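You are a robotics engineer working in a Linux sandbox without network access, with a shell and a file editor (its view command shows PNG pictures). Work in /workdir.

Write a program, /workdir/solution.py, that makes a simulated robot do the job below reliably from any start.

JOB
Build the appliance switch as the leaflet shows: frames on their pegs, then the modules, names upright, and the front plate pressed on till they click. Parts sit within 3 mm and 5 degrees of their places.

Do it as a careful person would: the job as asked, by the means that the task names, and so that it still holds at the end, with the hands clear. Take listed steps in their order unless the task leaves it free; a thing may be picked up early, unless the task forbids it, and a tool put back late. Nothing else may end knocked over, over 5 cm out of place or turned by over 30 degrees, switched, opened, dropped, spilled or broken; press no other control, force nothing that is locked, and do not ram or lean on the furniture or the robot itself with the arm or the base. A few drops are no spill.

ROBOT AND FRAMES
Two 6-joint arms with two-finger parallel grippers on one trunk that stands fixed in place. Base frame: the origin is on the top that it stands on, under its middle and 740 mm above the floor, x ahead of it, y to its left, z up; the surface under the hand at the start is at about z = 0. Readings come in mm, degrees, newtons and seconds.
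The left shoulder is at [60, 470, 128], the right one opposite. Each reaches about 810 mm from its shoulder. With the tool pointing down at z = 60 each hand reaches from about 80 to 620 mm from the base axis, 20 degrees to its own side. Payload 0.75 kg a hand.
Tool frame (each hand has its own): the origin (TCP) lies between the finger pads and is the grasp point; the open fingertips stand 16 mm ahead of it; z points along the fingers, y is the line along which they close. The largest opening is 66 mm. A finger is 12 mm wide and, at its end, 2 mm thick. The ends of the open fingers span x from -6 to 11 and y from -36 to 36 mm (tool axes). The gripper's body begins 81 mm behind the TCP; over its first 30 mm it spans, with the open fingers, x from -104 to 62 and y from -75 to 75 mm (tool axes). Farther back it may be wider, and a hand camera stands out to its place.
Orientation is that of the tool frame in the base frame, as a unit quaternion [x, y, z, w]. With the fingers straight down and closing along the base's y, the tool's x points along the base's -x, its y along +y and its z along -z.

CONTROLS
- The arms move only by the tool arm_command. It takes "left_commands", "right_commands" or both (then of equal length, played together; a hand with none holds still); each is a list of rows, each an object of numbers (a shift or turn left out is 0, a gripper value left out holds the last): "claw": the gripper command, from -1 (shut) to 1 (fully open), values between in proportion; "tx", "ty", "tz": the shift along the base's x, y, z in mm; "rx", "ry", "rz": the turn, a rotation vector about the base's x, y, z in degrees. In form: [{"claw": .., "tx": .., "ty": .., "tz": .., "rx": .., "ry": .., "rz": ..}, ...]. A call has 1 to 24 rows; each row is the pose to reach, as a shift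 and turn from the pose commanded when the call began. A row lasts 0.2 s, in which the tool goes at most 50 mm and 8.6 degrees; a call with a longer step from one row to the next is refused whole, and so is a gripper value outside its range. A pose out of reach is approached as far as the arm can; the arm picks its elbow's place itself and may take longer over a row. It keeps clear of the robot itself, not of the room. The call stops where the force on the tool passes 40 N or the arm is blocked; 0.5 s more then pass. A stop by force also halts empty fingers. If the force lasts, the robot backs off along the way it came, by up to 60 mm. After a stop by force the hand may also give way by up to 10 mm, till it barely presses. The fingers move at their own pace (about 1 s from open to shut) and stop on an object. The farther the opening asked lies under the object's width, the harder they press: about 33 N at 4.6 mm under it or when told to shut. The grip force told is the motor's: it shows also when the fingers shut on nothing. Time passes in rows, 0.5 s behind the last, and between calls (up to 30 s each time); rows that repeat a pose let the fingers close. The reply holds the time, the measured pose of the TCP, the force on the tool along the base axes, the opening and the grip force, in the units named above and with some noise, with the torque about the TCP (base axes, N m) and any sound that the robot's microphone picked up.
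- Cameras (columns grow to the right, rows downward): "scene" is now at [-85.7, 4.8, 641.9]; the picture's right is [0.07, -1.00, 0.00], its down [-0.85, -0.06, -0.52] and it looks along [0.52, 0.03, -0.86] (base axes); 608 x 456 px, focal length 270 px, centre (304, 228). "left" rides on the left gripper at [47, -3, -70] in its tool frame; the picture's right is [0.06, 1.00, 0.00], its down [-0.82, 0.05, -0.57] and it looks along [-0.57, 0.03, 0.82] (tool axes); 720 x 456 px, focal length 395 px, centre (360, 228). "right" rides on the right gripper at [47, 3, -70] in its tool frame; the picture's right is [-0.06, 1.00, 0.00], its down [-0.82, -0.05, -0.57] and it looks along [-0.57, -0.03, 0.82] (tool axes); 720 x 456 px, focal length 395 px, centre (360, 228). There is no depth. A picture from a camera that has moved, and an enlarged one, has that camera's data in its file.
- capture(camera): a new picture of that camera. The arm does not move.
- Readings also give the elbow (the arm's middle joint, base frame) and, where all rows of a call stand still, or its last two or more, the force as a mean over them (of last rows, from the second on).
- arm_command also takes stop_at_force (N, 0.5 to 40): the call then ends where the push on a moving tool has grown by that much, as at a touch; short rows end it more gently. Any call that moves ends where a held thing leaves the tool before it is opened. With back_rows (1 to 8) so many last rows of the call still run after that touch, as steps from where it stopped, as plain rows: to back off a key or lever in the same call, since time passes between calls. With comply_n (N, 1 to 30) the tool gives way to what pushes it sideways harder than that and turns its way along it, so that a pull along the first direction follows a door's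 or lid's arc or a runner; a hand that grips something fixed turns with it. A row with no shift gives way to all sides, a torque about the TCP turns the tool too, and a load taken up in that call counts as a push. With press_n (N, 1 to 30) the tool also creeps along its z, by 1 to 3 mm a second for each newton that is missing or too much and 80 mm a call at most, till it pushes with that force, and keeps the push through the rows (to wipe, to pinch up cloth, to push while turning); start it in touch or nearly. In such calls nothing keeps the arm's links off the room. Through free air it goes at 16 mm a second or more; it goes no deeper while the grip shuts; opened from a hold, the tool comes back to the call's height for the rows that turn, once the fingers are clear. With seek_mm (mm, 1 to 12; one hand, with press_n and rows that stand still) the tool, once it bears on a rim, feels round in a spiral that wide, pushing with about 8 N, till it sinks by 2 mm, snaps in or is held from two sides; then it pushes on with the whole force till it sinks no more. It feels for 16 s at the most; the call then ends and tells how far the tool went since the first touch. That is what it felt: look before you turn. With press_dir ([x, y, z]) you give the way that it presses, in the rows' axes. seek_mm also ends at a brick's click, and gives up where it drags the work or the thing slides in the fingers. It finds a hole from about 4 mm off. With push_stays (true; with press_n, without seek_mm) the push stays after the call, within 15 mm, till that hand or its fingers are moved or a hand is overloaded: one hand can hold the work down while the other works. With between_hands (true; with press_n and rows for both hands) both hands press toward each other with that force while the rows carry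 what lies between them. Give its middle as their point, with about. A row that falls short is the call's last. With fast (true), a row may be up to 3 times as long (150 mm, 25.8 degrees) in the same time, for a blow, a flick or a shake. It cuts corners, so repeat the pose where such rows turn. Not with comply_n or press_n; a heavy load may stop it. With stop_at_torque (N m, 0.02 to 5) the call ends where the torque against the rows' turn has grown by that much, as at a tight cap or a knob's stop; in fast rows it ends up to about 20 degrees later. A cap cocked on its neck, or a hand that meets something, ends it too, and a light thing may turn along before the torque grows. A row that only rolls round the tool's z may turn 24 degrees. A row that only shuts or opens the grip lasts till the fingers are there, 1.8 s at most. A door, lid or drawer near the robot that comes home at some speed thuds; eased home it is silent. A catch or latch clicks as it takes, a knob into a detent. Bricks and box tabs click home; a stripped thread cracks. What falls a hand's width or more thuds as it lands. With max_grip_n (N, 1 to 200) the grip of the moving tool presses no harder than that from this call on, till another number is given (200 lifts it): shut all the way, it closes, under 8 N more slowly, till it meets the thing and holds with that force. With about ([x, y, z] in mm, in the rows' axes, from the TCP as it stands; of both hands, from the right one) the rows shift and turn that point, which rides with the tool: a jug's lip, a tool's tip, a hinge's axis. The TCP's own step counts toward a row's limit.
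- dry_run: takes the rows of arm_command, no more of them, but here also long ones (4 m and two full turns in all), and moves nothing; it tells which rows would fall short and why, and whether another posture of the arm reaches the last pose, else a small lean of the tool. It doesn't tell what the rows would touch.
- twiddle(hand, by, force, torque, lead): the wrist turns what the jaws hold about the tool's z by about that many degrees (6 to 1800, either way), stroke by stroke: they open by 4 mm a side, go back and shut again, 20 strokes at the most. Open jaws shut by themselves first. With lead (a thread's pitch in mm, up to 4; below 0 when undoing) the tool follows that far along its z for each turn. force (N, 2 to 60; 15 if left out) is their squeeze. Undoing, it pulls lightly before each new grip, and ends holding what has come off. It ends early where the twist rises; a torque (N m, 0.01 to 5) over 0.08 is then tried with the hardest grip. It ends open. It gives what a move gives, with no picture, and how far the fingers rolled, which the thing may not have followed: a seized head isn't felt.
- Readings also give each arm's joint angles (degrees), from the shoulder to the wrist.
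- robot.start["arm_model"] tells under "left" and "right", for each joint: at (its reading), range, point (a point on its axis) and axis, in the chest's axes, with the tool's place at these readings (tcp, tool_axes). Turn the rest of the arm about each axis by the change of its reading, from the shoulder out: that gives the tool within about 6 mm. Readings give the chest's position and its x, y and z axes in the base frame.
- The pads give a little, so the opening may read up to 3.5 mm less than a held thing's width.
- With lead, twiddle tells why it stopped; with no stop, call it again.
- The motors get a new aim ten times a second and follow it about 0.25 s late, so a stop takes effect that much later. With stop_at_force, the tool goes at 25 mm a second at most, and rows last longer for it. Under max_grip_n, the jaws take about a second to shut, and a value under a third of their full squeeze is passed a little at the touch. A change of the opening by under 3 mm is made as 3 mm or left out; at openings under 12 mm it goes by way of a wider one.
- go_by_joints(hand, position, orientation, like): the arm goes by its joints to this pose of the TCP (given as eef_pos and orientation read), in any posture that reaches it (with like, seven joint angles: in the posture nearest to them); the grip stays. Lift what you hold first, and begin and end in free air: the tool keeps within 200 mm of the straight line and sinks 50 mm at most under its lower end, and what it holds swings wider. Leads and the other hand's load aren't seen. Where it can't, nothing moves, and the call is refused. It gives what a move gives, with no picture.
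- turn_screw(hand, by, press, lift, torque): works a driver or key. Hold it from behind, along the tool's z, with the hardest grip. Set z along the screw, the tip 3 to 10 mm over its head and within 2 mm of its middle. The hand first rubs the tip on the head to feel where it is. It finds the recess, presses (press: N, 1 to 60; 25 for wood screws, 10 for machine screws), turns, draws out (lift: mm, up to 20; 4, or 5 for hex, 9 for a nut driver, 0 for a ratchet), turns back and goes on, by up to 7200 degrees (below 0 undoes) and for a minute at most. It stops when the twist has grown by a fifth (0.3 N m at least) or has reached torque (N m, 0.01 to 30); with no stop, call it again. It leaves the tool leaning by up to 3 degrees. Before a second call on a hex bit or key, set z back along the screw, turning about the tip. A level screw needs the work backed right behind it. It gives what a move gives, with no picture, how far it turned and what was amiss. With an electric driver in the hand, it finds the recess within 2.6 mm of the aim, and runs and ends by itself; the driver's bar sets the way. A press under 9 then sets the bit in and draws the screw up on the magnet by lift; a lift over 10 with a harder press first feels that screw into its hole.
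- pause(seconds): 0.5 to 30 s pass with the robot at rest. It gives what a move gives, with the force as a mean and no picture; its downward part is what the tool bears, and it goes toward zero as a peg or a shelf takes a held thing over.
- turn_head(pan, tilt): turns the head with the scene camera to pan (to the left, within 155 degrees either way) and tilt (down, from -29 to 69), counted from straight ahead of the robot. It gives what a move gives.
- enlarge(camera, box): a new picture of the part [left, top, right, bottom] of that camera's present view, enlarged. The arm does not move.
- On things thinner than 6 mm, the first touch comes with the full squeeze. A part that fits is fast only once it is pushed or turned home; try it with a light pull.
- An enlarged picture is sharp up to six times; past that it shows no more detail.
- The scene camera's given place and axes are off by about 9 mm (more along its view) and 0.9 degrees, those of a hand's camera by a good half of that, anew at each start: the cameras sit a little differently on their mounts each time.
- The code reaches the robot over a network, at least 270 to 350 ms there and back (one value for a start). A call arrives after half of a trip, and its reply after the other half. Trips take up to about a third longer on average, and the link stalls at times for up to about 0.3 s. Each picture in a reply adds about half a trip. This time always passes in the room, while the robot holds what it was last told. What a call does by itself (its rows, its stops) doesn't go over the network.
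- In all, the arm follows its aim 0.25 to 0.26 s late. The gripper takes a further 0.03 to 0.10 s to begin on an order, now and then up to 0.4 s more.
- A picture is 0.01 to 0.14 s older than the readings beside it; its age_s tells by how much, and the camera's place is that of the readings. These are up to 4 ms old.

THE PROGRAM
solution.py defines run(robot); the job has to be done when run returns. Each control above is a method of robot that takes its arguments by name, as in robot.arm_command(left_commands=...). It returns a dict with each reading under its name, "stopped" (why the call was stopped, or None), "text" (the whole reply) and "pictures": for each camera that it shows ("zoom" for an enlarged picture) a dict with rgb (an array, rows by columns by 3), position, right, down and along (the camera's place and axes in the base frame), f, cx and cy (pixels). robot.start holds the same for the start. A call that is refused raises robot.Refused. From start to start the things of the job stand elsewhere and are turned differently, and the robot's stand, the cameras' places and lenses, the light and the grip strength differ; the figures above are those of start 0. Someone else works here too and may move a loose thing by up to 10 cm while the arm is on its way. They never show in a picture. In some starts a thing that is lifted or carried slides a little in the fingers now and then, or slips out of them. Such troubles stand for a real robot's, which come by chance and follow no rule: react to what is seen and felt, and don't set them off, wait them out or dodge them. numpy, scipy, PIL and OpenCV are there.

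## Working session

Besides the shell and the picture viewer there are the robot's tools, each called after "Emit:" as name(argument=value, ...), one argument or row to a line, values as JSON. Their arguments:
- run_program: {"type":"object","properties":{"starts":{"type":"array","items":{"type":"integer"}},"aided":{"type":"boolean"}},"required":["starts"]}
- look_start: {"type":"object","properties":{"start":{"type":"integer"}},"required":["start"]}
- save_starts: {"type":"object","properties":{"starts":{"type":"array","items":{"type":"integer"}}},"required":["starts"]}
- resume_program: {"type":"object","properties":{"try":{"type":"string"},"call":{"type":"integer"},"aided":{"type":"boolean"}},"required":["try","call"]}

Start 0 reads:
t: 0.0
left_eef_pos: [286.9, 17.2, 227.6]
left_orientation: [0.005, 1.0, 0.011, -0.005]
left_wrist_force: [-0.9, 0.5, -0.6]
left_wrist_torque: [0.0, 0.03, 0.0]
left_opening: 66.0
left_grasp_force: 0.0
left_joint angles: [63.4, 36.4, 0.0, 35.5, 0.0, 109.5, 62.8]
left_elbow: [161.0, 268.0, 334.0]
right_eef_pos: [332.9, -252.7, 255.5]
right_orientation: [-0.002, 1.0, -0.007, -0.007]
right_wrist_force: [-1.4, 0.2, -0.6]
right_wrist_torque: [-0.02, 0.03, -0.01]
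right_opening: 66.0
right_grasp_force: 0.2
right_joint angles: [38.6, -1.1, 0.0, 86.1, -0.1, 96.2, 38.3]
right_elbow: [102.1, -435.9, 429.1]
chest position: [-0.1, 0.0, 128.0]
chest axes: [[1.0, 0.0, 0.0], [0.0, 1.0, 0.0], [0.0, 0.0, 1.0]]
head pan, tilt: [3.8, 58.9]
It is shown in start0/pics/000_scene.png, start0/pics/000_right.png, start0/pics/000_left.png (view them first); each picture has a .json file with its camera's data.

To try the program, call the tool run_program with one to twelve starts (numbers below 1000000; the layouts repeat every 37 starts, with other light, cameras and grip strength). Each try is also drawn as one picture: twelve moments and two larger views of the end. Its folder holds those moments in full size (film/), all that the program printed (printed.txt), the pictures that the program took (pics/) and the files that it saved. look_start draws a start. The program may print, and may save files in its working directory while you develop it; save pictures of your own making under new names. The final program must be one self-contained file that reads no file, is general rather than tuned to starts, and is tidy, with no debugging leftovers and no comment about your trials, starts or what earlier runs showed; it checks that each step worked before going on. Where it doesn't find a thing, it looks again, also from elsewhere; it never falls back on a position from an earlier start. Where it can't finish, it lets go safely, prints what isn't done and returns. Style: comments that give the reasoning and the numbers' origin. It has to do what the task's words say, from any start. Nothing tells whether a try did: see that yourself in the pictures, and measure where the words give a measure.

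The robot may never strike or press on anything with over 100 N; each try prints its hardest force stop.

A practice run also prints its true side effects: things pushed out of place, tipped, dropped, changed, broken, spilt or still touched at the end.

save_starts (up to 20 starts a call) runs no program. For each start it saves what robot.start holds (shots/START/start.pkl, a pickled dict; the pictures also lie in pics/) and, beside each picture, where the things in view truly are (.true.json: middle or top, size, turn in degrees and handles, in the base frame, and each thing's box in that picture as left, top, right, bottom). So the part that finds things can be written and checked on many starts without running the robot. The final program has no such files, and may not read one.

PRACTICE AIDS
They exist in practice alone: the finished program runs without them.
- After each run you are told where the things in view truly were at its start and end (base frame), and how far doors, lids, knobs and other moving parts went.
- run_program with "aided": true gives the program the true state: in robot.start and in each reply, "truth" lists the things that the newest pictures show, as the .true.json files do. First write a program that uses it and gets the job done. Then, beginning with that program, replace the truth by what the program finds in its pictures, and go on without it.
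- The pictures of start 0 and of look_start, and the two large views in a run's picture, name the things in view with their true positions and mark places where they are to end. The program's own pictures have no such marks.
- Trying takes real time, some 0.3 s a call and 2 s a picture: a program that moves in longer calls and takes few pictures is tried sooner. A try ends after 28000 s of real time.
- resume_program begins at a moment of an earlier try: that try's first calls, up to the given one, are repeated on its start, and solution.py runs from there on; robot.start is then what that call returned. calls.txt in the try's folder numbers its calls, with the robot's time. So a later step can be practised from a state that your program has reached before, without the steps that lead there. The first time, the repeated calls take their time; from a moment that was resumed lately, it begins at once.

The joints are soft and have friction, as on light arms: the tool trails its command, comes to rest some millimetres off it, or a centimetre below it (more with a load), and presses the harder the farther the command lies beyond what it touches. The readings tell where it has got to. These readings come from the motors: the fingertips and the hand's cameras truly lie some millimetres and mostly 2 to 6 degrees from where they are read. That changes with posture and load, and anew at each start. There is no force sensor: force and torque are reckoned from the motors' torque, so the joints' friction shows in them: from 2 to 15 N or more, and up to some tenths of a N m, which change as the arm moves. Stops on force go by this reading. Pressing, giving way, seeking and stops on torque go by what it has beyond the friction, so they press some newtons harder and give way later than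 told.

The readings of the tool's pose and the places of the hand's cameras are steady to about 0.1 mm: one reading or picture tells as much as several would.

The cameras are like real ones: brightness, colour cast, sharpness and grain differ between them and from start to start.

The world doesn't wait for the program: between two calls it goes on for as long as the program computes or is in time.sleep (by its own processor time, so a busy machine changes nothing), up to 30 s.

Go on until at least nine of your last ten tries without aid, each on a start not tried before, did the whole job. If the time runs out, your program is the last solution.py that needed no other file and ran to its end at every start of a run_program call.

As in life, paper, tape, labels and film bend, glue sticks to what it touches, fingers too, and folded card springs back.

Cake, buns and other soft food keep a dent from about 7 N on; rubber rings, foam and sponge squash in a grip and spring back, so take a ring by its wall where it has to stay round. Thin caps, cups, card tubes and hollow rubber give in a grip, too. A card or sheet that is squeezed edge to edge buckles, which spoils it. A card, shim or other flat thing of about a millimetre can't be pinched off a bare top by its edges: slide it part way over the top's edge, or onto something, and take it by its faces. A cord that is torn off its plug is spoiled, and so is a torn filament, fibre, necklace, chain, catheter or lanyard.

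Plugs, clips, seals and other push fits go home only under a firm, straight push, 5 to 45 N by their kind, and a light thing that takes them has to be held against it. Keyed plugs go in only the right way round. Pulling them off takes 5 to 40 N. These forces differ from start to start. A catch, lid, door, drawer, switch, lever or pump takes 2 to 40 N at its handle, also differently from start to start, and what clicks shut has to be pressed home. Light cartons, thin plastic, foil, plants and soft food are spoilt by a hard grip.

```bash
cd /workdir; ls -laR . | head -50; cat start0/pics/*.json; nproc; python3 -c "import cv2,scipy,numpy;print(cv2.__version__,scipy.__version__,numpy.__version__)"
```

```text
.:
total 16
drwxr-xr-x  4 agent agent 4096 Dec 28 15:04 .
drwxr-xr-x 22 root  root  4096 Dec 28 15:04 ..
drwxr-xr-x  2 agent agent 4096 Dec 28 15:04 pics
drwxr-xr-x  3 agent agent 4096 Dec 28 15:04 start0

./pics:
total 8
drwxr-xr-x 2 agent agent 4096 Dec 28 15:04 .
drwxr-xr-x 4 agent agent 4096 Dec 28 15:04 ..

./start0:
total 12
drwxr-xr-x 3 agent agent 4096 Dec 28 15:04 .
drwxr-xr-x 4 agent agent 4096 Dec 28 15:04 ..
drwxr-xr-x 2 agent agent 4096 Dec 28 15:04 pics

./start0/pics:
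total 1232
drwxr-xr-x 2 agent agent   4096 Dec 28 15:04 .
drwxr-xr-x 3 agent agent   4096 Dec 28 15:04 ..
-rw-r--r-- 1 agent agent    192 Jan  1  1970 000_left.json
-rw-r--r-- 1 agent agent 375742 Jan  1  1970 000_left.png
-rw-r--r-- 1 agent agent    196 Jan  1  1970 000_right.json
-rw-r--r-- 1 agent agent 401899 Jan  1  1970 000_right.png
-rw-r--r-- 1 agent agent    192 Jan  1  1970 000_scene.json
-rw-r--r-- 1 agent agent 458741 Jan  1  1970 000_scene.png
{"position": [239.8, 12.6, 298.5], "right": [-0.0521, 0.9984, 0.023], "down": [0.8235, 0.0299, 0.5665], "along": [0.5649, 0.0485, -0.8237], "f": 395.2, "cx": 360.0, "cy": 228.0, "age_s": 0.07}{"position": [287.1, -248.5, 325.1], "right": [0.055, 0.9984, -0.0135], "down": [0.8256, -0.0378, 0.563], "along": [0.5616, -0.0421, -0.8263], "f": 395.2, "cx": 360.0, "cy": 228.0, "age_s": 0.086}{"position": [-85.7, 4.8, 641.9], "right": [0.0654, -0.9979, 0.0], "down": [-0.8546, -0.056, -0.5163], "along": [0.5152, 0.0338, -0.8564], "f": 269.8, "cx": 304.0, "cy": 228.0, "age_s": 0.083}2
4.12.0 1.16.1 2.3.5
```

View /workdir/start0/pics/000_scene.png

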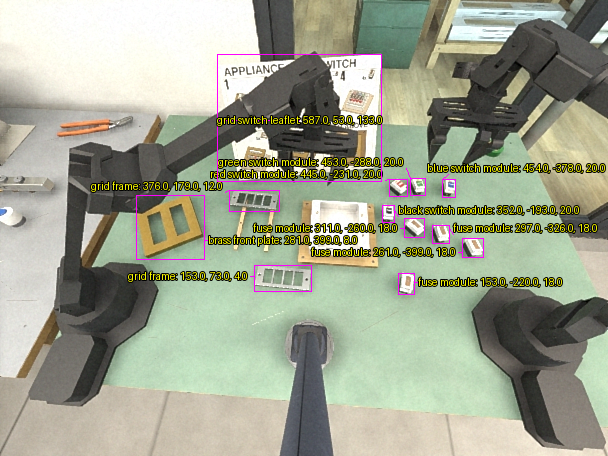

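View /workdir/start0/pics/000_right.png

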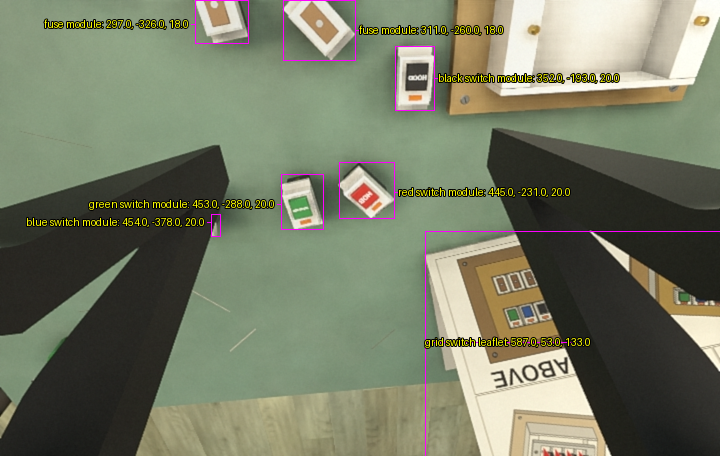

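View /workdir/start0/pics/000_left.png

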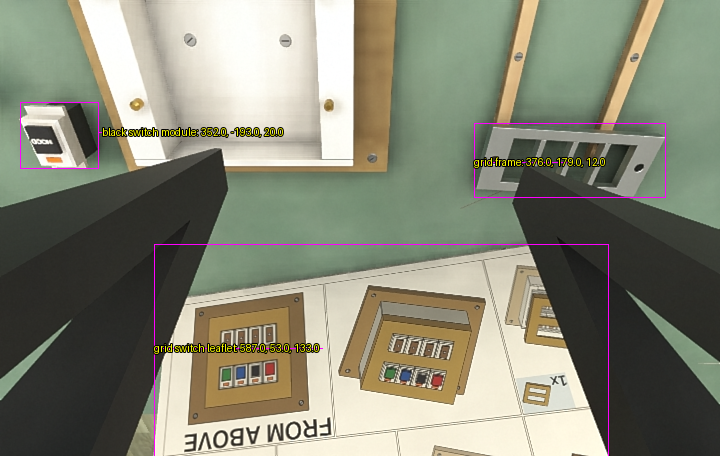

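Emit:
save_starts(
  starts=[0,1,2,3,4,5,6,7,8,9,10,11,12,13,14,15,16,17,18,19],
)

```text
shots/0: start.pkl, pics/000_scene.true.json, pics/000_right.true.json, pics/000_left.true.json
shots/1: start.pkl, pics/000_scene.true.json, pics/000_right.true.json, pics/000_left.true.json
shots/2: start.pkl, pics/000_scene.true.json, pics/000_right.true.json, pics/000_left.true.json
shots/3: start.pkl, pics/000_scene.true.json, pics/000_right.true.json, pics/000_left.true.json
shots/4: start.pkl, pics/000_scene.true.json, pics/000_right.true.json, pics/000_left.true.json
shots/5: start.pkl, pics/000_scene.true.json, pics/000_right.true.json, pics/000_left.true.json
shots/6: start.pkl, pics/000_scene.true.json, pics/000_right.true.json, pics/000_left.true.json
shots/7: start.pkl, pics/000_scene.true.json, pics/000_right.true.json, pics/000_left.true.json
shots/8: start.pkl, pics/000_scene.true.json, pics/000_right.true.json, pics/000_left.true.json
shots/9: start.pkl, pics/000_scene.true.json, pics/000_right.true.json, pics/000_left.true.json
shots/10: start.pkl, pics/000_scene.true.json, pics/000_right.true.json, pics/000_left.true.json
shots/11: start.pkl, pics/000_scene.true.json, pics/000_right.true.json, pics/000_left.true.json
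shots/12: start.pkl, pics/000_scene.true.json, pics/000_right.true.json, pics/000_left.true.json
shots/13: start.pkl, pics/000_scene.true.json, pics/000_right.true.json, pics/000_left.true.json
shots/14: start.pkl, pics/000_scene.true.json, pics/000_right.true.json, pics/000_left.true.json
shots/15: start.pkl, pics/000_scene.true.json, pics/000_right.true.json, pics/000_left.true.json
shots/16: start.pkl, pics/000_scene.true.json, pics/000_right.true.json, pics/000_left.true.json
shots/17: start.pkl, pics/000_scene.true.json, pics/000_right.true.json, pics/000_left.true.json
shots/18: start.pkl, pics/000_scene.true.json, pics/000_right.true.json, pics/000_left.true.json
shots/19: start.pkl, pics/000_scene.true.json, pics/000_right.true.json, pics/000_left.true.json
```

Emit:
look_start(
  start=1,
)

```text
t: 0.0
left_eef_pos: [265.5, 114.8, 284.4]
left_orientation: [0.002, 1.0, 0.008, -0.004]
left_wrist_force: [0.3, 0.6, 0.0]
left_wrist_torque: [-0.03, -0.04, 0.0]
left_opening: 66.0
left_grasp_force: 0.1
left_joint angles: [60.0, 12.7, 0.0, 62.5, 0.0, 105.9, 59.7]
left_elbow: [121.9, 363.1, 408.1]
right_eef_pos: [328.3, -128.7, 229.1]
right_orientation: [-0.003, 1.0, -0.008, -0.007]
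right_wrist_force: [0.4, 0.3, 0.5]
right_wrist_torque: [0.0, 0.03, -0.01]
right_opening: 66.0
right_grasp_force: 0.2
right_joint angles: [51.8, 15.9, 0.0, 68.6, 0.1, 96.7, 51.5]
right_elbow: [145.9, -359.9, 400.0]
chest position: [-0.1, 0.0, 128.0]
chest axes: [[1.0, -0.0002, 0.0], [0.0002, 1.0, 0.0], [0.0, 0.0, 1.0]]
head pan, tilt: [8.4, 61.7]
pictures: runs/002_start1/pics/000_scene.png, runs/002_start1/pics/000_right.png, runs/002_start1/pics/000_left.png
```

Emit:
save_starts(
  starts=[20,21,22,23,24,25,26,27,28,29,30,31,32,33,34,35,36],
)

```text
shots/20: start.pkl, pics/000_scene.true.json, pics/000_right.true.json, pics/000_left.true.json
shots/21: start.pkl, pics/000_scene.true.json, pics/000_right.true.json, pics/000_left.true.json
shots/22: start.pkl, pics/000_scene.true.json, pics/000_right.true.json, pics/000_left.true.json
shots/23: start.pkl, pics/000_scene.true.json, pics/000_right.true.json, pics/000_left.true.json
shots/24: start.pkl, pics/000_scene.true.json, pics/000_right.true.json, pics/000_left.true.json
shots/25: start.pkl, pics/000_scene.true.json, pics/000_right.true.json, pics/000_left.true.json
shots/26: start.pkl, pics/000_scene.true.json, pics/000_right.true.json, pics/000_left.true.json
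shots/27: start.pkl, pics/000_scene.true.json, pics/000_right.true.json, pics/000_left.true.json
shots/28: start.pkl, pics/000_scene.true.json, pics/000_right.true.json, pics/000_left.true.json
shots/29: start.pkl, pics/000_scene.true.json, pics/000_right.true.json, pics/000_left.true.json
shots/30: start.pkl, pics/000_scene.true.json, pics/000_right.true.json, pics/000_left.true.json
shots/31: start.pkl, pics/000_scene.true.json, pics/000_right.true.json, pics/000_left.true.json
shots/32: start.pkl, pics/000_scene.true.json, pics/000_right.true.json, pics/000_left.true.json
shots/33: start.pkl, pics/000_scene.true.json, pics/000_right.true.json, pics/000_left.true.json
shots/34: start.pkl, pics/000_scene.true.json, pics/000_right.true.json, pics/000_left.true.json
shots/35: start.pkl, pics/000_scene.true.json, pics/000_right.true.json, pics/000_left.true.json
shots/36: start.pkl, pics/000_scene.true.json, pics/000_right.true.json, pics/000_left.true.json
```

```bash
cd /workdir; ls shots/0 shots/0/pics; cat shots/0/pics/000_scene.true.json; python3 -c "
import pickle
d=pickle.load(open('shots/0/start.pkl','rb'))
for k,v in d.items():
    if k!='pictures': print(k,':',v)
for k,v in d['pictures'].items(): print(k,{a:b for a,b in v.items() if a!='rgb'})
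"
```

```text
shots/0:
pics
start.pkl

shots/0/pics:
000_left.json
000_left.png
000_left.true.json
000_right.json
000_right.png
000_right.true.json
000_scene.json
000_scene.png
000_scene.true.json
{"time_s": 0.0, "things": [{"name": "grid frame", "centre": [153.0, 73.0, 4.0], "size": [132.0, 52.0, 8.0], "yaw": -92.0, "tilt": 0, "foot_top_z": [0.0, 8.0], "box": [254, 265, 311, 291]}, {"name": "grid frame", "centre": [376.0, 179.0, 12.0], "size": [132.0, 52.0, 8.0], "yaw": -93.0, "tilt": 0, "foot_top_z": [8.0, 16.0], "box": [229, 190, 279, 211]}, {"name": "red switch module", "centre": [445.0, -231.0, 20.0], "size": [24.0, 45.0, 39.0], "yaw": -48.0, "tilt": 0, "foot_top_z": [0.0, 39.0], "box": [389, 179, 407, 196]}, {"name": "fuse module", "centre": [153.0, -220.0, 18.0], "size": [24.0, 45.0, 37.0], "yaw": -103.0, "tilt": 0, "foot_top_z": [0.0, 37.0], "box": [398, 273, 414, 294]}, {"name": "black switch module", "centre": [352.0, -193.0, 20.0], "size": [24.0, 45.0, 39.0], "yaw": -92.0, "tilt": 0, "foot_top_z": [0.0, 39.0], "box": [382, 205, 394, 222]}, {"name": "fuse module", "centre": [311.0, -260.0, 18.0], "size": [24.0, 45.0, 37.0], "yaw": -48.0, "tilt": 0, "foot_top_z": [0.0, 37.0], "box": [404, 218, 424, 237]}, {"name": "blue switch module", "centre": [454.0, -378.0, 20.0], "size": [24.0, 45.0, 39.0], "yaw": -98.0, "tilt": 0, "foot_top_z": [0.0, 39.0], "box": [442, 179, 455, 197]}, {"name": "fuse module", "centre": [297.0, -326.0, 18.0], "size": [24.0, 45.0, 37.0], "yaw": -82.0, "tilt": 0, "foot_top_z": [0.0, 37.0], "box": [432, 225, 449, 243]}, {"name": "green switch module", "centre": [453.0, -288.0, 20.0], "size": [24.0, 45.0, 39.0], "yaw": -80.0, "tilt": 0, "foot_top_z": [0.0, 39.0], "box": [410, 178, 425, 195]}, {"name": "fuse module", "centre": [261.0, -399.0,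 18.0], "size": [24.0, 45.0, 37.0], "yaw": -78.0, "tilt": 0, "foot_top_z": [0.0, 37.0], "box": [462, 238, 483, 257]}, {"name": "brass front plate", "centre": [281.0, 399.0, 8.0], "size": [146.0, 146.0, 15.0], "yaw": 30.0, "tilt": 0, "foot_top_z": [0.0, 15.0], "box": [136, 195, 204, 259]}, {"name": "grid switch leaflet", "centre": [587.0, 53.0, 133.0], "size": [420.0, 193.0, 265.0], "yaw": -79.0, "tilt": 0, "foot_top_z": [0.0, 265.0], "box": [217, 54, 381, 181]}]}stopped : None
text : t: 0.0
left_eef_pos: [286.9, 17.2, 227.6]
left_orientation: [0.005, 1.0, 0.011, -0.005]
left_wrist_force: [-0.9, 0.5, -0.6]
left_wrist_torque: [0.0, 0.03, 0.0]
left_opening: 66.0
left_grasp_force: 0.0
left_joint angles: [63.4, 36.4, 0.0, 35.5, 0.0, 109.5, 62.8]
left_elbow: [161.0, 268.0, 334.0]
right_eef_pos: [332.9, -252.7, 255.5]
right_orientation: [-0.002, 1.0, -0.007, -0.007]
right_wrist_force: [-1.4, 0.2, -0.6]
right_wrist_torque: [-0.02, 0.03, -0.01]
right_opening: 66.0
right_grasp_force: 0.2
right_joint angles: [38.6, -1.1, 0.0, 86.1, -0.1, 96.2, 38.3]
right_elbow: [102.1, -435.9, 429.1]
chest position: [-0.1, 0.0, 128.0]
chest axes: [[1.0, 0.0, 0.0], [0.0, 1.0, 0.0], [0.0, 0.0, 1.0]]
head pan, tilt: [3.8, 58.9]
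t : 0.0
left_eef_pos : [286.9, 17.2, 227.6]
left_orientation : [0.005, 1.0, 0.011, -0.005]
left_wrist_force : [-0.9, 0.5, -0.6]
left_wrist_torque : [0.0, 0.03, 0.0]
left_opening : 66.0
left_grasp_force : 0.0
left_joint angles : [63.4, 36.4, 0.0, 35.5, 0.0, 109.5, 62.8]
left_elbow : [161.0, 268.0, 334.0]
right_eef_pos : [332.9, -252.7, 255.5]
right_orientation : [-0.002, 1.0, -0.007, -0.007]
right_wrist_force : [-1.4, 0.2, -0.6]
right_wrist_torque : [-0.02, 0.03, -0.01]
right_opening : 66.0
right_grasp_force : 0.2
right_joint angles : [38.6, -1.1, 0.0, 86.1, -0.1, 96.2, 38.3]
right_elbow : [102.1, -435.9, 429.1]
chest position : [-0.1, 0.0, 128.0]
chest axes : [[1.0, 0.0, 0.0], [0.0, 1.0, 0.0], [0.0, 0.0, 1.0]]
head pan, tilt : [3.8, 58.9]
arm_model : {'left': {'at': [63.38, 36.44, 0.0, 35.49, 0.04, 109.46, 62.84], 'range': [[-175.0, 175.0], [-104.0, 70.0], [0.0, 0.0], [2.0, 178.0], [-175.0, 175.0], [-105.0, 126.0], [-175.0, 175.0]], 'point': [[60.0, 470.0, -48.0], [60.0, 470.0, 0.0], [60.0, 470.0, 0.0], [161.3, 267.9, 206.0], [246.5, 97.9, 268.0], [289.1, 12.9, 299.1], [287.9, 15.1, 194.3]], 'axis': [[0.0, 0.0, -1.0], [0.894, 0.4481, 0.0], [0.0, 0.0, 0.0], [0.894, 0.4481, 0.0], [-0.426, 0.8499, -0.3102], [0.8941, 0.4479, -0.0007], [0.0115, -0.0214, 0.9997]], 'slides': [False, False, False, False, False, False, False], 'tcp': [286.9, 17.2, 99.4], 'tool_axes': [[-0.9999, 0.0087, 0.0109], [0.0089, 0.9997, 0.0213], [-0.0107, 0.0214, -0.9997]]}, 'right': {'at': [38.56, -1.06, 0.0, 86.07, -0.06, 96.18, 38.31], 'range': [[-175.0, 175.0], [-104.0, 70.0], [0.0, 0.0], [2.0, 178.0], [-175.0, 175.0], [-105.0, 126.0], [-175.0, 175.0]], 'point': [[60.0, -470.0, -48.0], [60.0, -470.0, 0.0], [60.0, -470.0, 0.0], [102.2, -436.3, 301.1], [258.0, -312.1, 318.5], [335.9, -250.0, 327.2], [334.3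, -251.5, 222.5]], 'axis': [[0.0, 0.0, 1.0], [-0.6234, 0.7819, 0.0], [0.0, 0.0, 0.0], [-0.6234, 0.7819, 0.0], [0.7789, 0.621, 0.087], [-0.6233, 0.782, -0.0011], [-0.0155, -0.0138, -0.9998]], 'slides': [False, False, False, False, False, False, False], 'tcp': [332.9, -252.8, 127.5], 'tool_axes': [[-0.9999, -0.0035, 0.0148], [-0.0037, 0.9999, -0.0138], [-0.0148, -0.0138, -0.9998]]}}
scene {'position': array([-85.7,   4.8, 641.9]), 'right': array([ 0.0654, -0.9979,  0.    ]), 'down': array([-0.8546, -0.056 , -0.5163]), 'along': array([ 0.5152,  0.0338, -0.8564]), 'f': 269.8, 'cx': 304.0, 'cy': 228.0, 'age_s': 0.083}
right {'position': array([ 287.1, -248.5,  325.1]), 'right': array([ 0.055 ,  0.9984, -0.0135]), 'down': array([ 0.8256, -0.0378,  0.563 ]), 'along': array([ 0.5616, -0.0421, -0.8263]), 'f': 395.2, 'cx': 360.0, 'cy': 228.0, 'age_s': 0.086}
left {'position': array([239.8,  12.6, 298.5]), 'right': array([-0.0521,  0.9984,  0.023 ]), 'down': array([0.8235, 0.0299, 0.5665]), 'along': array([ 0.5649,  0.0485, -0.8237]), 'f': 395.2, 'cx': 360.0, 'cy': 228.0, 'age_s': 0.07}
```

```bash
cd /workdir; python3 -c "
import json,glob
for s in range(37):
    d=json.load(open(f'shots/{s}/pics/000_scene.true.json'))
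    print('---',s)
    print('  '+' | '.join(f\"{t['name'].replace(' module','').replace('grid ','')} {[int(v) for v in t['centre']]} {int(t['yaw'])}\"+(f\" T{t['tilt']}\" if t['tilt'] else '') for t in d['things']))
"
mkdir -p w; python3 -c "
import cv2,numpy as np
for k in range(4):
    ims=[cv2.imread(f'shots/{s}/pics/000_scene.png') for s in range(k*9+1,k*9+10)]
    cv2.imwrite(f'w/m{k}.png',np.vstack([np.hstack(ims[i*3:i*3+3]) for i in range(3)]))
"
```

```text
--- 0
  frame [153, 73, 4] -92 | frame [376, 179, 12] -93 | red switch [445, -231, 20] -48 | fuse [153, -220, 18] -103 | black switch [352, -193, 20] -92 | fuse [311, -260, 18] -48 | blue switch [454, -378, 20] -98 | fuse [297, -326, 18] -82 | green switch [453, -288, 20] -80 | fuse [261, -399, 18] -78 | brass front plate [281, 399, 8] 30 | switch leaflet [587, 53, 133] -79
--- 1
  frame [136, 190, 4] -91 | frame [429, 266, 4] -82 | red switch [400, -241, 20] -88 | fuse [114, -25, 12] 117 T84 | black switch [323, -117, 12] -78 T84 | fuse [166, -121, 18] -110 | blue switch [331, -318, 12] -36 T84 | fuse [213, -248, 18] -83 | green switch [409, -100, 20] -103 | fuse [175, -335, 12] -151 T84 | brass front plate [331, 490, 8] -83 | switch leaflet [551, -31, 133] -92
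--- 2
  frame [143, 152, 4] -115 | frame [279, 266, 12] -88 | red switch [350, -229, 20] -78 | fuse [279, -99, 12] 99 T84 | black switch [362, -115, 12] -106 T84 | fuse [189, -154, 12] -133 T84 | blue switch [382, -345, 20] -90 | fuse [202, -235, 18] -121 | green switch [362, -174, 20] -92 | fuse [148, -310, 18] -108 | brass front plate [426, 473, 8] 31 | switch leaflet [529, 12, 133] -86 | insulating tape [640, -460, 10] -90
--- 3
  frame [152, 118, 4] -77 | frame [451, 149, 4] -72 | red switch [373, -346, 12] -106 T84 | fuse [144, -83, 18] -105 | black switch [408, -229, 20] -89 | fuse [177, -284, 12] -8 T84 | blue switch [353, -416, 12] 148 T84 | fuse [389, -288, 18] -100 | green switch [333, -225, 20] -95 | fuse [178, -378, 12] -171 T84 | brass front plate [238, 377, 8] -121 | switch leaflet [572, -197, 133] -83 | insulating tape [640, -560, 10] -90 | valve actuator [265, 825, 26] -90
--- 4
  frame [106, 280, 4] -89 | frame [319, 282, 12] -91 T7 | red switch [320, -204, 20] -74 | fuse [184, -65, 12] -156 T84 | black switch [312, -44, 20] -102 | fuse [194, -129, 18] -62 | blue switch [405, -250, 20] -127 | fuse [106, -126, 18] -68 | green switch [333, -141, 20] -84 | fuse [152, -242, 18] -123 | brass front plate [382, 532, 8] -18 | switch leaflet [496, 35, 133] -85 | insulating tape [590, -410, 10] -90
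--- 5
  frame [211, 198, 12] -91 | frame [295, 215, 12] -90 | red switch [274, -302, 20] -79 | fuse [186, -169, 18] -71 | black switch [297, -184, 20] -73 | fuse [89, -98, 18] -104 | blue switch [374, -349, 20] -57 | fuse [207, -264, 12] 77 T84 | green switch [281, -232, 20] -90 | fuse [99, -305, 18] -54 | brass front plate [307, 397, 8] 23 | switch leaflet [467, -77, 133] -97
--- 6
  frame [94, 224, 4] -66 | frame [297, 200, 12] -92 | red switch [374, -293, 20] -81 | fuse [95, -31, 18] -89 | black switch [316, -162, 12] -40 T84 | fuse [221, -199, 18] -63 | blue switch [293, -403, 20] -51 | fuse [138, -165, 18] -130 | green switch [280, -271, 20] -71 | fuse [99, -239, 18] -108 | brass front plate [261, 421, 8] -4 | switch leaflet [513, 51, 133] -74
--- 7
  frame [124, 193, 4] -70 | frame [364, 267, 12] -85 | red switch [358, -243, 20] -62 | fuse [198, -90, 18] -93 | black switch [368, -115, 20] -106 | fuse [255, -168, 12] -174 T84 | blue switch [432, -233, 20] -83 | fuse [289, -232, 18] -75 | green switch [401, -185, 20] -102 | fuse [167, -296, 18] -75 | brass front plate [351, 508, 8] -29 | switch leaflet [557, 158, 133] -104
--- 8
  frame [122, 182, 4] -65 | frame [428, 282, 4] -71 | red switch [439, -179, 20] -104 | fuse [248, -115, 12] 67 T84 | black switch [448, -111, 20] -121 | fuse [355, -154, 18] -111 | blue switch [434, -301, 12] -130 T84 | fuse [239, -242, 18] -112 | green switch [350, -219, 20] -81 | fuse [362, -318, 18] -111 | brass front plate [288, 482, 8] 150 | switch leaflet [598, 118, 133] -92 | insulating tape [640, -460, 10] -90
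--- 9
  frame [240, 251, 12] -94 | frame [426, 283, 4] -129 | red switch [334, -254, 12] 38 T84 | fuse [131, -88, 18] -52 | black switch [330, -111, 20] -86 | fuse [228, -192, 18] -93 | blue switch [409, -303, 20] -118 | fuse [130, -187, 18] -126 | green switch [357, -158, 20] -92 | fuse [229, -319, 18] -58 | brass front plate [275, 460, 8] -12 | switch leaflet [518, -24, 133] -97
--- 10
  frame [165, 167, 4] -111 | frame [318, 147, 12] -89 | red switch [348, -334, 20] -107 | fuse [194, -220, 18] -89 | black switch [359, -223, 20] -107 | fuse [187, -276, 18] -79 | blue switch [487, -389, 20] -61 | fuse [324, -285, 18] -99 | green switch [425, -262, 20] -124 | fuse [229, -358, 12] -89 T84 | brass front plate [234, 362, 8] -120 | switch leaflet [531, 15, 133] -84
--- 11
  frame [115, 208, 4] -68 | frame [295, 215, 12] -90 | red switch [311, -307, 20] -82 | fuse [195, -168, 18] -63 | black switch [297, -160, 12] -66 T84 | fuse [147, -229, 18] -83 | blue switch [293, -387, 20] -56 | fuse [233, -267, 12] 93 T84 | green switch [304, -225, 20] -92 | fuse [126, -283, 18] -87 | brass front plate [304, 401, 8] -56 | switch leaflet [501, -123, 133] -105
--- 12
  frame [136, 301, 4] -54 | frame [317, 369, 11] -78 T6 | red switch [350, -193, 12] -173 T84 | fuse [196, -44, 18] -83 | black switch [376, -81, 20] -72 | fuse [214, -114, 18] -80 | blue switch [460, -144, 20] -105 | fuse [244, -187, 18] -74 | green switch [395, -137, 20] -91 | fuse [205, -255, 18] -79 | brass front plate [268, 551, 8] -21 | switch leaflet [515, 197, 133] -91
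--- 13
  frame [167, 256, 4] -64 | frame [359, 247, 12] -96 | red switch [435, -134, 12] -52 T84 | fuse [262, -111, 12] 8 T84 | black switch [350, -120, 12] 9 T84 | fuse [158, -95, 18] -111 | blue switch [476, -316, 20] -105 | fuse [244, -222, 18] -106 | green switch [362, -230, 20] -75 | fuse [142, -320, 18] -100 | brass front plate [332, 464, 8] -74 | switch leaflet [550, 162, 133] -88
--- 14
  frame [145, 178, 4] -118 | frame [321, 265, 12] -90 | red switch [435, -256, 20] -60 | fuse [283, -99, 18] -92 | black switch [363, -114, 20] -110 | fuse [268, -152, 18] -80 | blue switch [353, -334, 12] 54 T84 | fuse [161, -118, 12] 78 T84 | green switch [409, -179, 12] 19 T84 | fuse [266, -207, 18] -54 | brass front plate [370, 467, 8] -37 | switch leaflet [531, 122, 133] -83
--- 15
  frame [177, 232, 4] -53 | frame [334, 249, 12] -90 | red switch [356, -258, 20] -84 | fuse [341, -163, 18] -115 | black switch [399, -105, 20] -82 | fuse [152, -139, 18] -55 | blue switch [482, -325, 12] 41 T84 | fuse [134, -206, 18] -76 | green switch [436, -158, 20] -92 | fuse [377, -314, 18] -126 | brass front plate [300, 453, 8] -145 | switch leaflet [597, 57, 133] -86
--- 16
  frame [152, 85, 4] -97 | frame [317, 215, 12] -89 | red switch [453, -199, 20] -109 | fuse [156, -145, 18] -62 | black switch [369, -158, 12] -77 T84 | fuse [247, -229, 18] -95 | blue switch [415, -383, 20] -89 | fuse [222, -304, 18] -91 | green switch [341, -211, 20] -92 | fuse [305, -405, 18] -62 | brass front plate [279, 412, 8] -102 | switch leaflet [568, 53, 133] -95
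--- 17
  frame [205, 167, 9] -97 T10 | frame [417, 138, 4] -80 | red switch [361, -355, 20] -98 | fuse [182, -227, 18] -120 | black switch [352, -233, 20] -68 | fuse [177, -287, 12] 97 T84 | blue switch [453, -426, 20] -114 | fuse [263, -264, 18] -83 | green switch [388, -286, 20] -77 | fuse [358, -435, 12] 143 T84 | brass front plate [386, 353, 8] -101 | switch leaflet [545, -161, 133] -90
--- 18
  frame [140, 55, 4] -105 | frame [432, 178, 4] -60 | red switch [358, -360, 20] -82 | fuse [272, -207, 18] -111 | black switch [346, -211, 20] -90 | fuse [166, -211, 18] -122 | blue switch [406, -438, 20] -82 | fuse [193, -361, 18] -54 | green switch [360, -301, 20] -89 | fuse [316, -435, 12] 160 T84 | brass front plate [261, 408, 8] 166 | switch leaflet [516, -124, 133] -86
--- 19
  frame [97, 119, 4] -111 | frame [328, 235, 12] -85 | red switch [382, -307, 20] -102 | fuse [150, -183, 18] -71 | black switch [304, -172, 20] -106 | fuse [236, -238, 12] -74 T84 | blue switch [318, -378, 20] -82 | fuse [315, -268, 18] -126 | green switch [393, -232, 20] -97 | fuse [163, -329, 18] -120 | brass front plate [280, 429, 8] 30 | switch leaflet [555, 15, 133] -86 | insulating tape [590, -510, 10] -90
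--- 20
  frame [136, 58, 4] -81 | frame [365, 131, 12] -98 T7 | red switch [432, -357, 20] -90 | fuse [144, -118, 18] -61 | black switch [331, -193, 20] -87 | fuse [231, -254, 18] -96 | blue switch [352, -406, 12] 171 T84 | fuse [131, -249, 18] -62 | green switch [358, -309, 20] -129 | fuse [248, -462, 12] 122 T84 | brass front plate [286, 440, 8] -151 | switch leaflet [582, -75, 133] -85 | insulating tape [640, -560, 10] -90
--- 21
  frame [162, 263, 4] -93 | frame [341, 250, 12] -89 | red switch [426, -212, 20] -92 | fuse [174, -75, 18] -126 | black switch [360, -106, 20] -81 | fuse [219, -171, 18] -78 | blue switch [357, -280, 12] 66 T84 | fuse [263, -235, 12] 56 T84 | green switch [339, -197, 12] 70 T84 | fuse [173, -330, 18] -120 | brass front plate [316, 477, 8] -74 | switch leaflet [525, 64, 133] -83
--- 22
  frame [146, 241, 4] -77 | frame [288, 233, 12] -91 T7 | red switch [346, -240, 12] 74 T84 | black switch [384, -121, 20] -116 | fuse [231, -140, 18] -63 | blue switch [443, -191, 20] -106 | fuse [149, -218, 12] 15 T84 | green switch [346, -182, 20] -108 | fuse [171, -329, 18] -95 | brass front plate [252, 441, 8] -178 | switch leaflet [568, 102, 133] -80
--- 23
  frame [194, 186, 8] -96 T9 | frame [370, 197, 12] -87 T7 | red switch [434, -375, 12] -32 T84 | fuse [179, -201, 18] -87 | black switch [403, -227, 12] 103 T84 | blue switch [361, -396, 20] -116 | fuse [152, -311, 12] 34 T84 | green switch [358, -295, 20] -83 | fuse [290, -351, 12] 3 T84 | brass front plate [284, 393, 8] -91 | switch leaflet [594, -63, 133] -96
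--- 24
  frame [160, 281, 4] -77 | frame [244, 231, 12] -89 T7 | red switch [426, -230, 20] -97 | fuse [217, -106, 18] -72 | black switch [343, -121, 12] 65 T84 | fuse [242, -157, 18] -93 | blue switch [373, -324, 12] -49 T84 | fuse [184, -225, 18] -78 | green switch [443, -127, 20] -62 | fuse [215, -311, 18] -125 | brass front plate [263, 478, 8] -65 | switch leaflet [546, 138, 133] -98
--- 25
  frame [134, 241, 4] -100 | red switch [327, -287, 12] 112 T84 | fuse [234, -180, 18] -92 | black switch [350, -171, 20] -75 | fuse [122, -148, 18] -109 | blue switch [209, -401, 20] -78 | fuse [200, -246, 18] -96 | green switch [281, -225, 20] -104 | fuse [212, -312, 12] -133 T84 | brass front plate [329, 471, 8] 138 | switch leaflet [542, -85, 133] -79 | insulating tape [590, -510, 10] -90
--- 26
  frame [145, 99, 4] -86 | frame [293, 149, 12] -87 | red switch [377, -352, 20] -77 | fuse [235, -196, 12] 87 T84 | black switch [344, -202, 20] -84 | fuse [153, -225, 18] -91 | blue switch [337, -413, 12] -101 T84 | fuse [298, -278, 18] -61 | green switch [379, -281, 20] -104 | fuse [206, -348, 18] -115 | brass front plate [333, 387, 8] -128 | switch leaflet [560, -95, 133] -103 | insulating tape [640, -560, 10] -90
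--- 27
  frame [150, 96, 4] -109 | frame [314, 147, 12] -90 | red switch [337, -354, 20] -75 | fuse [188, -233, 18] -100 | black switch [339, -219, 20] -123 | fuse [255, -246, 12] 105 T84 | blue switch [448, -393, 12] -85 T84 | fuse [164, -346, 18] -108 | green switch [373, -275, 20] -87 | fuse [240, -361, 12] -11 T84 | brass front plate [253, 348, 8] 62 | switch leaflet [543, -111, 133] -87
--- 28
  frame [95, 198, 4] -88 | frame [194, 268, 11] -81 T6 | red switch [367, -301, 20] -79 | fuse [115, -148, 18] -94 | black switch [314, -165, 20] -84 | fuse [215, -240, 12] -72 T84 | blue switch [407, -376, 20] -85 | fuse [286, -305, 18] -97 | green switch [300, -232, 12] 71 T84 | fuse [197, -311, 18] -94 | brass front plate [345, 428, 8] -79 | switch leaflet [504, -22, 133] -87 | insulating tape [590, -510, 10] -90
--- 29
  frame [151, 262, 4] -91 | frame [345, 265, 12] -90 | red switch [332, -230, 20] -79 | fuse [251, -101, 18] -75 | black switch [348, -110, 12] 21 T84 | fuse [175, -99, 18] -100 | blue switch [449, -317, 20] -76 | fuse [227, -199, 18] -68 | green switch [354, -179, 20] -88 | fuse [298, -341, 18] -118 | brass front plate [301, 455, 8] 118 | switch leaflet [518, -41, 133] -93
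--- 30
  frame [259, 197, 12] -88 T7 | frame [362, 131, 12] -98 T5 | red switch [435, -325, 20] -109 | fuse [249, -222, 18] -63 | black switch [366, -199, 12] 63 T84 | fuse [180, -301, 18] -88 | blue switch [393, -411, 20] -52 | fuse [267, -336, 18] -67 | green switch [350, -290, 12] -152 T84 | fuse [261, -452, 18] -89 | brass front plate [281, 400, 8] -3 | switch leaflet [558, -7, 133] -82 | insulating tape [640, -560, 10] -90
--- 31
  frame [173, 180, 4] -118 | frame [382, 168, 10] -88 T10 | red switch [473, -259, 12] 19 T84 | fuse [199, -208, 18] -110 | black switch [436, -193, 20] -60 | fuse [176, -262, 18] -108 | blue switch [382, -361, 20] -92 | fuse [252, -346, 12] 109 T84 | green switch [395, -303, 20] -99 | fuse [255, -277, 18] -78 | brass front plate [302, 401, 8] 172 | switch leaflet [600, 9, 133] -97
--- 32
  frame [128, 260, 4] -101 | frame [301, 332, 12] -92 | red switch [445, -161, 20] -62 | fuse [228, -68, 12] -87 T84 | black switch [384, -89, 20] -87 | fuse [190, -131, 12] 81 T84 | blue switch [419, -277, 20] -96 | fuse [137, -63, 18] -80 | green switch [360, -171, 20] -116 | fuse [129, -263, 18] -82 | brass front plate [415, 535, 8] 147 | switch leaflet [518, 184, 133] -86
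--- 33
  frame [149, 286, 9] -75 T7 | frame [295, 265, 12] -90 | red switch [295, -233, 20] -80 | fuse [113, -128, 12] 9 T84 | black switch [336, -126, 12] -106 T84 | fuse [217, -188, 18] -101 | blue switch [291, -289, 20] -90 | fuse [166, -247, 18] -125 | green switch [327, -181, 20] -83 | fuse [188, -311, 18] -106 | brass front plate [310, 426, 8] -91 | switch leaflet [519, -74, 133] -91
--- 34
  frame [164, 248, 11] -87 T13 | frame [325, 233, 9] -88 T10 | red switch [318, -253, 20] -68 | fuse [129, -104, 18] -67 | black switch [326, -119, 12] -3 T84 | fuse [218, -119, 12] 84 T84 | blue switch [367, -333, 20] -113 | fuse [273, -194, 18] -85 | green switch [346, -181, 20] -78 | fuse [96, -180, 12] 11 T84 | brass front plate [409, 497, 8] 168 | switch leaflet [519, -43, 133] -97
--- 35
  frame [109, 141, 4] -95 | frame [295, 165, 12] -90 | red switch [391, -346, 20] -61 | fuse [184, -225, 12] 17 T84 | black switch [325, -212, 20] -112 | fuse [217, -294, 18] -95 | blue switch [299, -344, 20] -84 | fuse [159, -364, 12] 4 T84 | green switch [323, -272, 20] -96 | fuse [97, -315, 12] 177 T84 | brass front plate [324, 361, 8] 135 | switch leaflet [482, -67, 133] -92 | insulating tape [590, -560, 10] -90
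--- 36
  frame [91, 157, 4] -58 | frame [351, 229, 8] -90 T10 | red switch [390, -214, 20] -110 | fuse [88, -119, 18] -114 | black switch [319, -158, 12] -157 T84 | fuse [158, -165, 12] -98 T84 | blue switch [392, -288, 20] -80 | fuse [87, -208, 18] -130 | green switch [286, -262, 20] -73 | fuse [192, -372, 18] -115 | brass front plate [401, 451, 8] -84 | switch leaflet [527, 101, 133] -81 | insulating tape [590, -510, 10] -90
```

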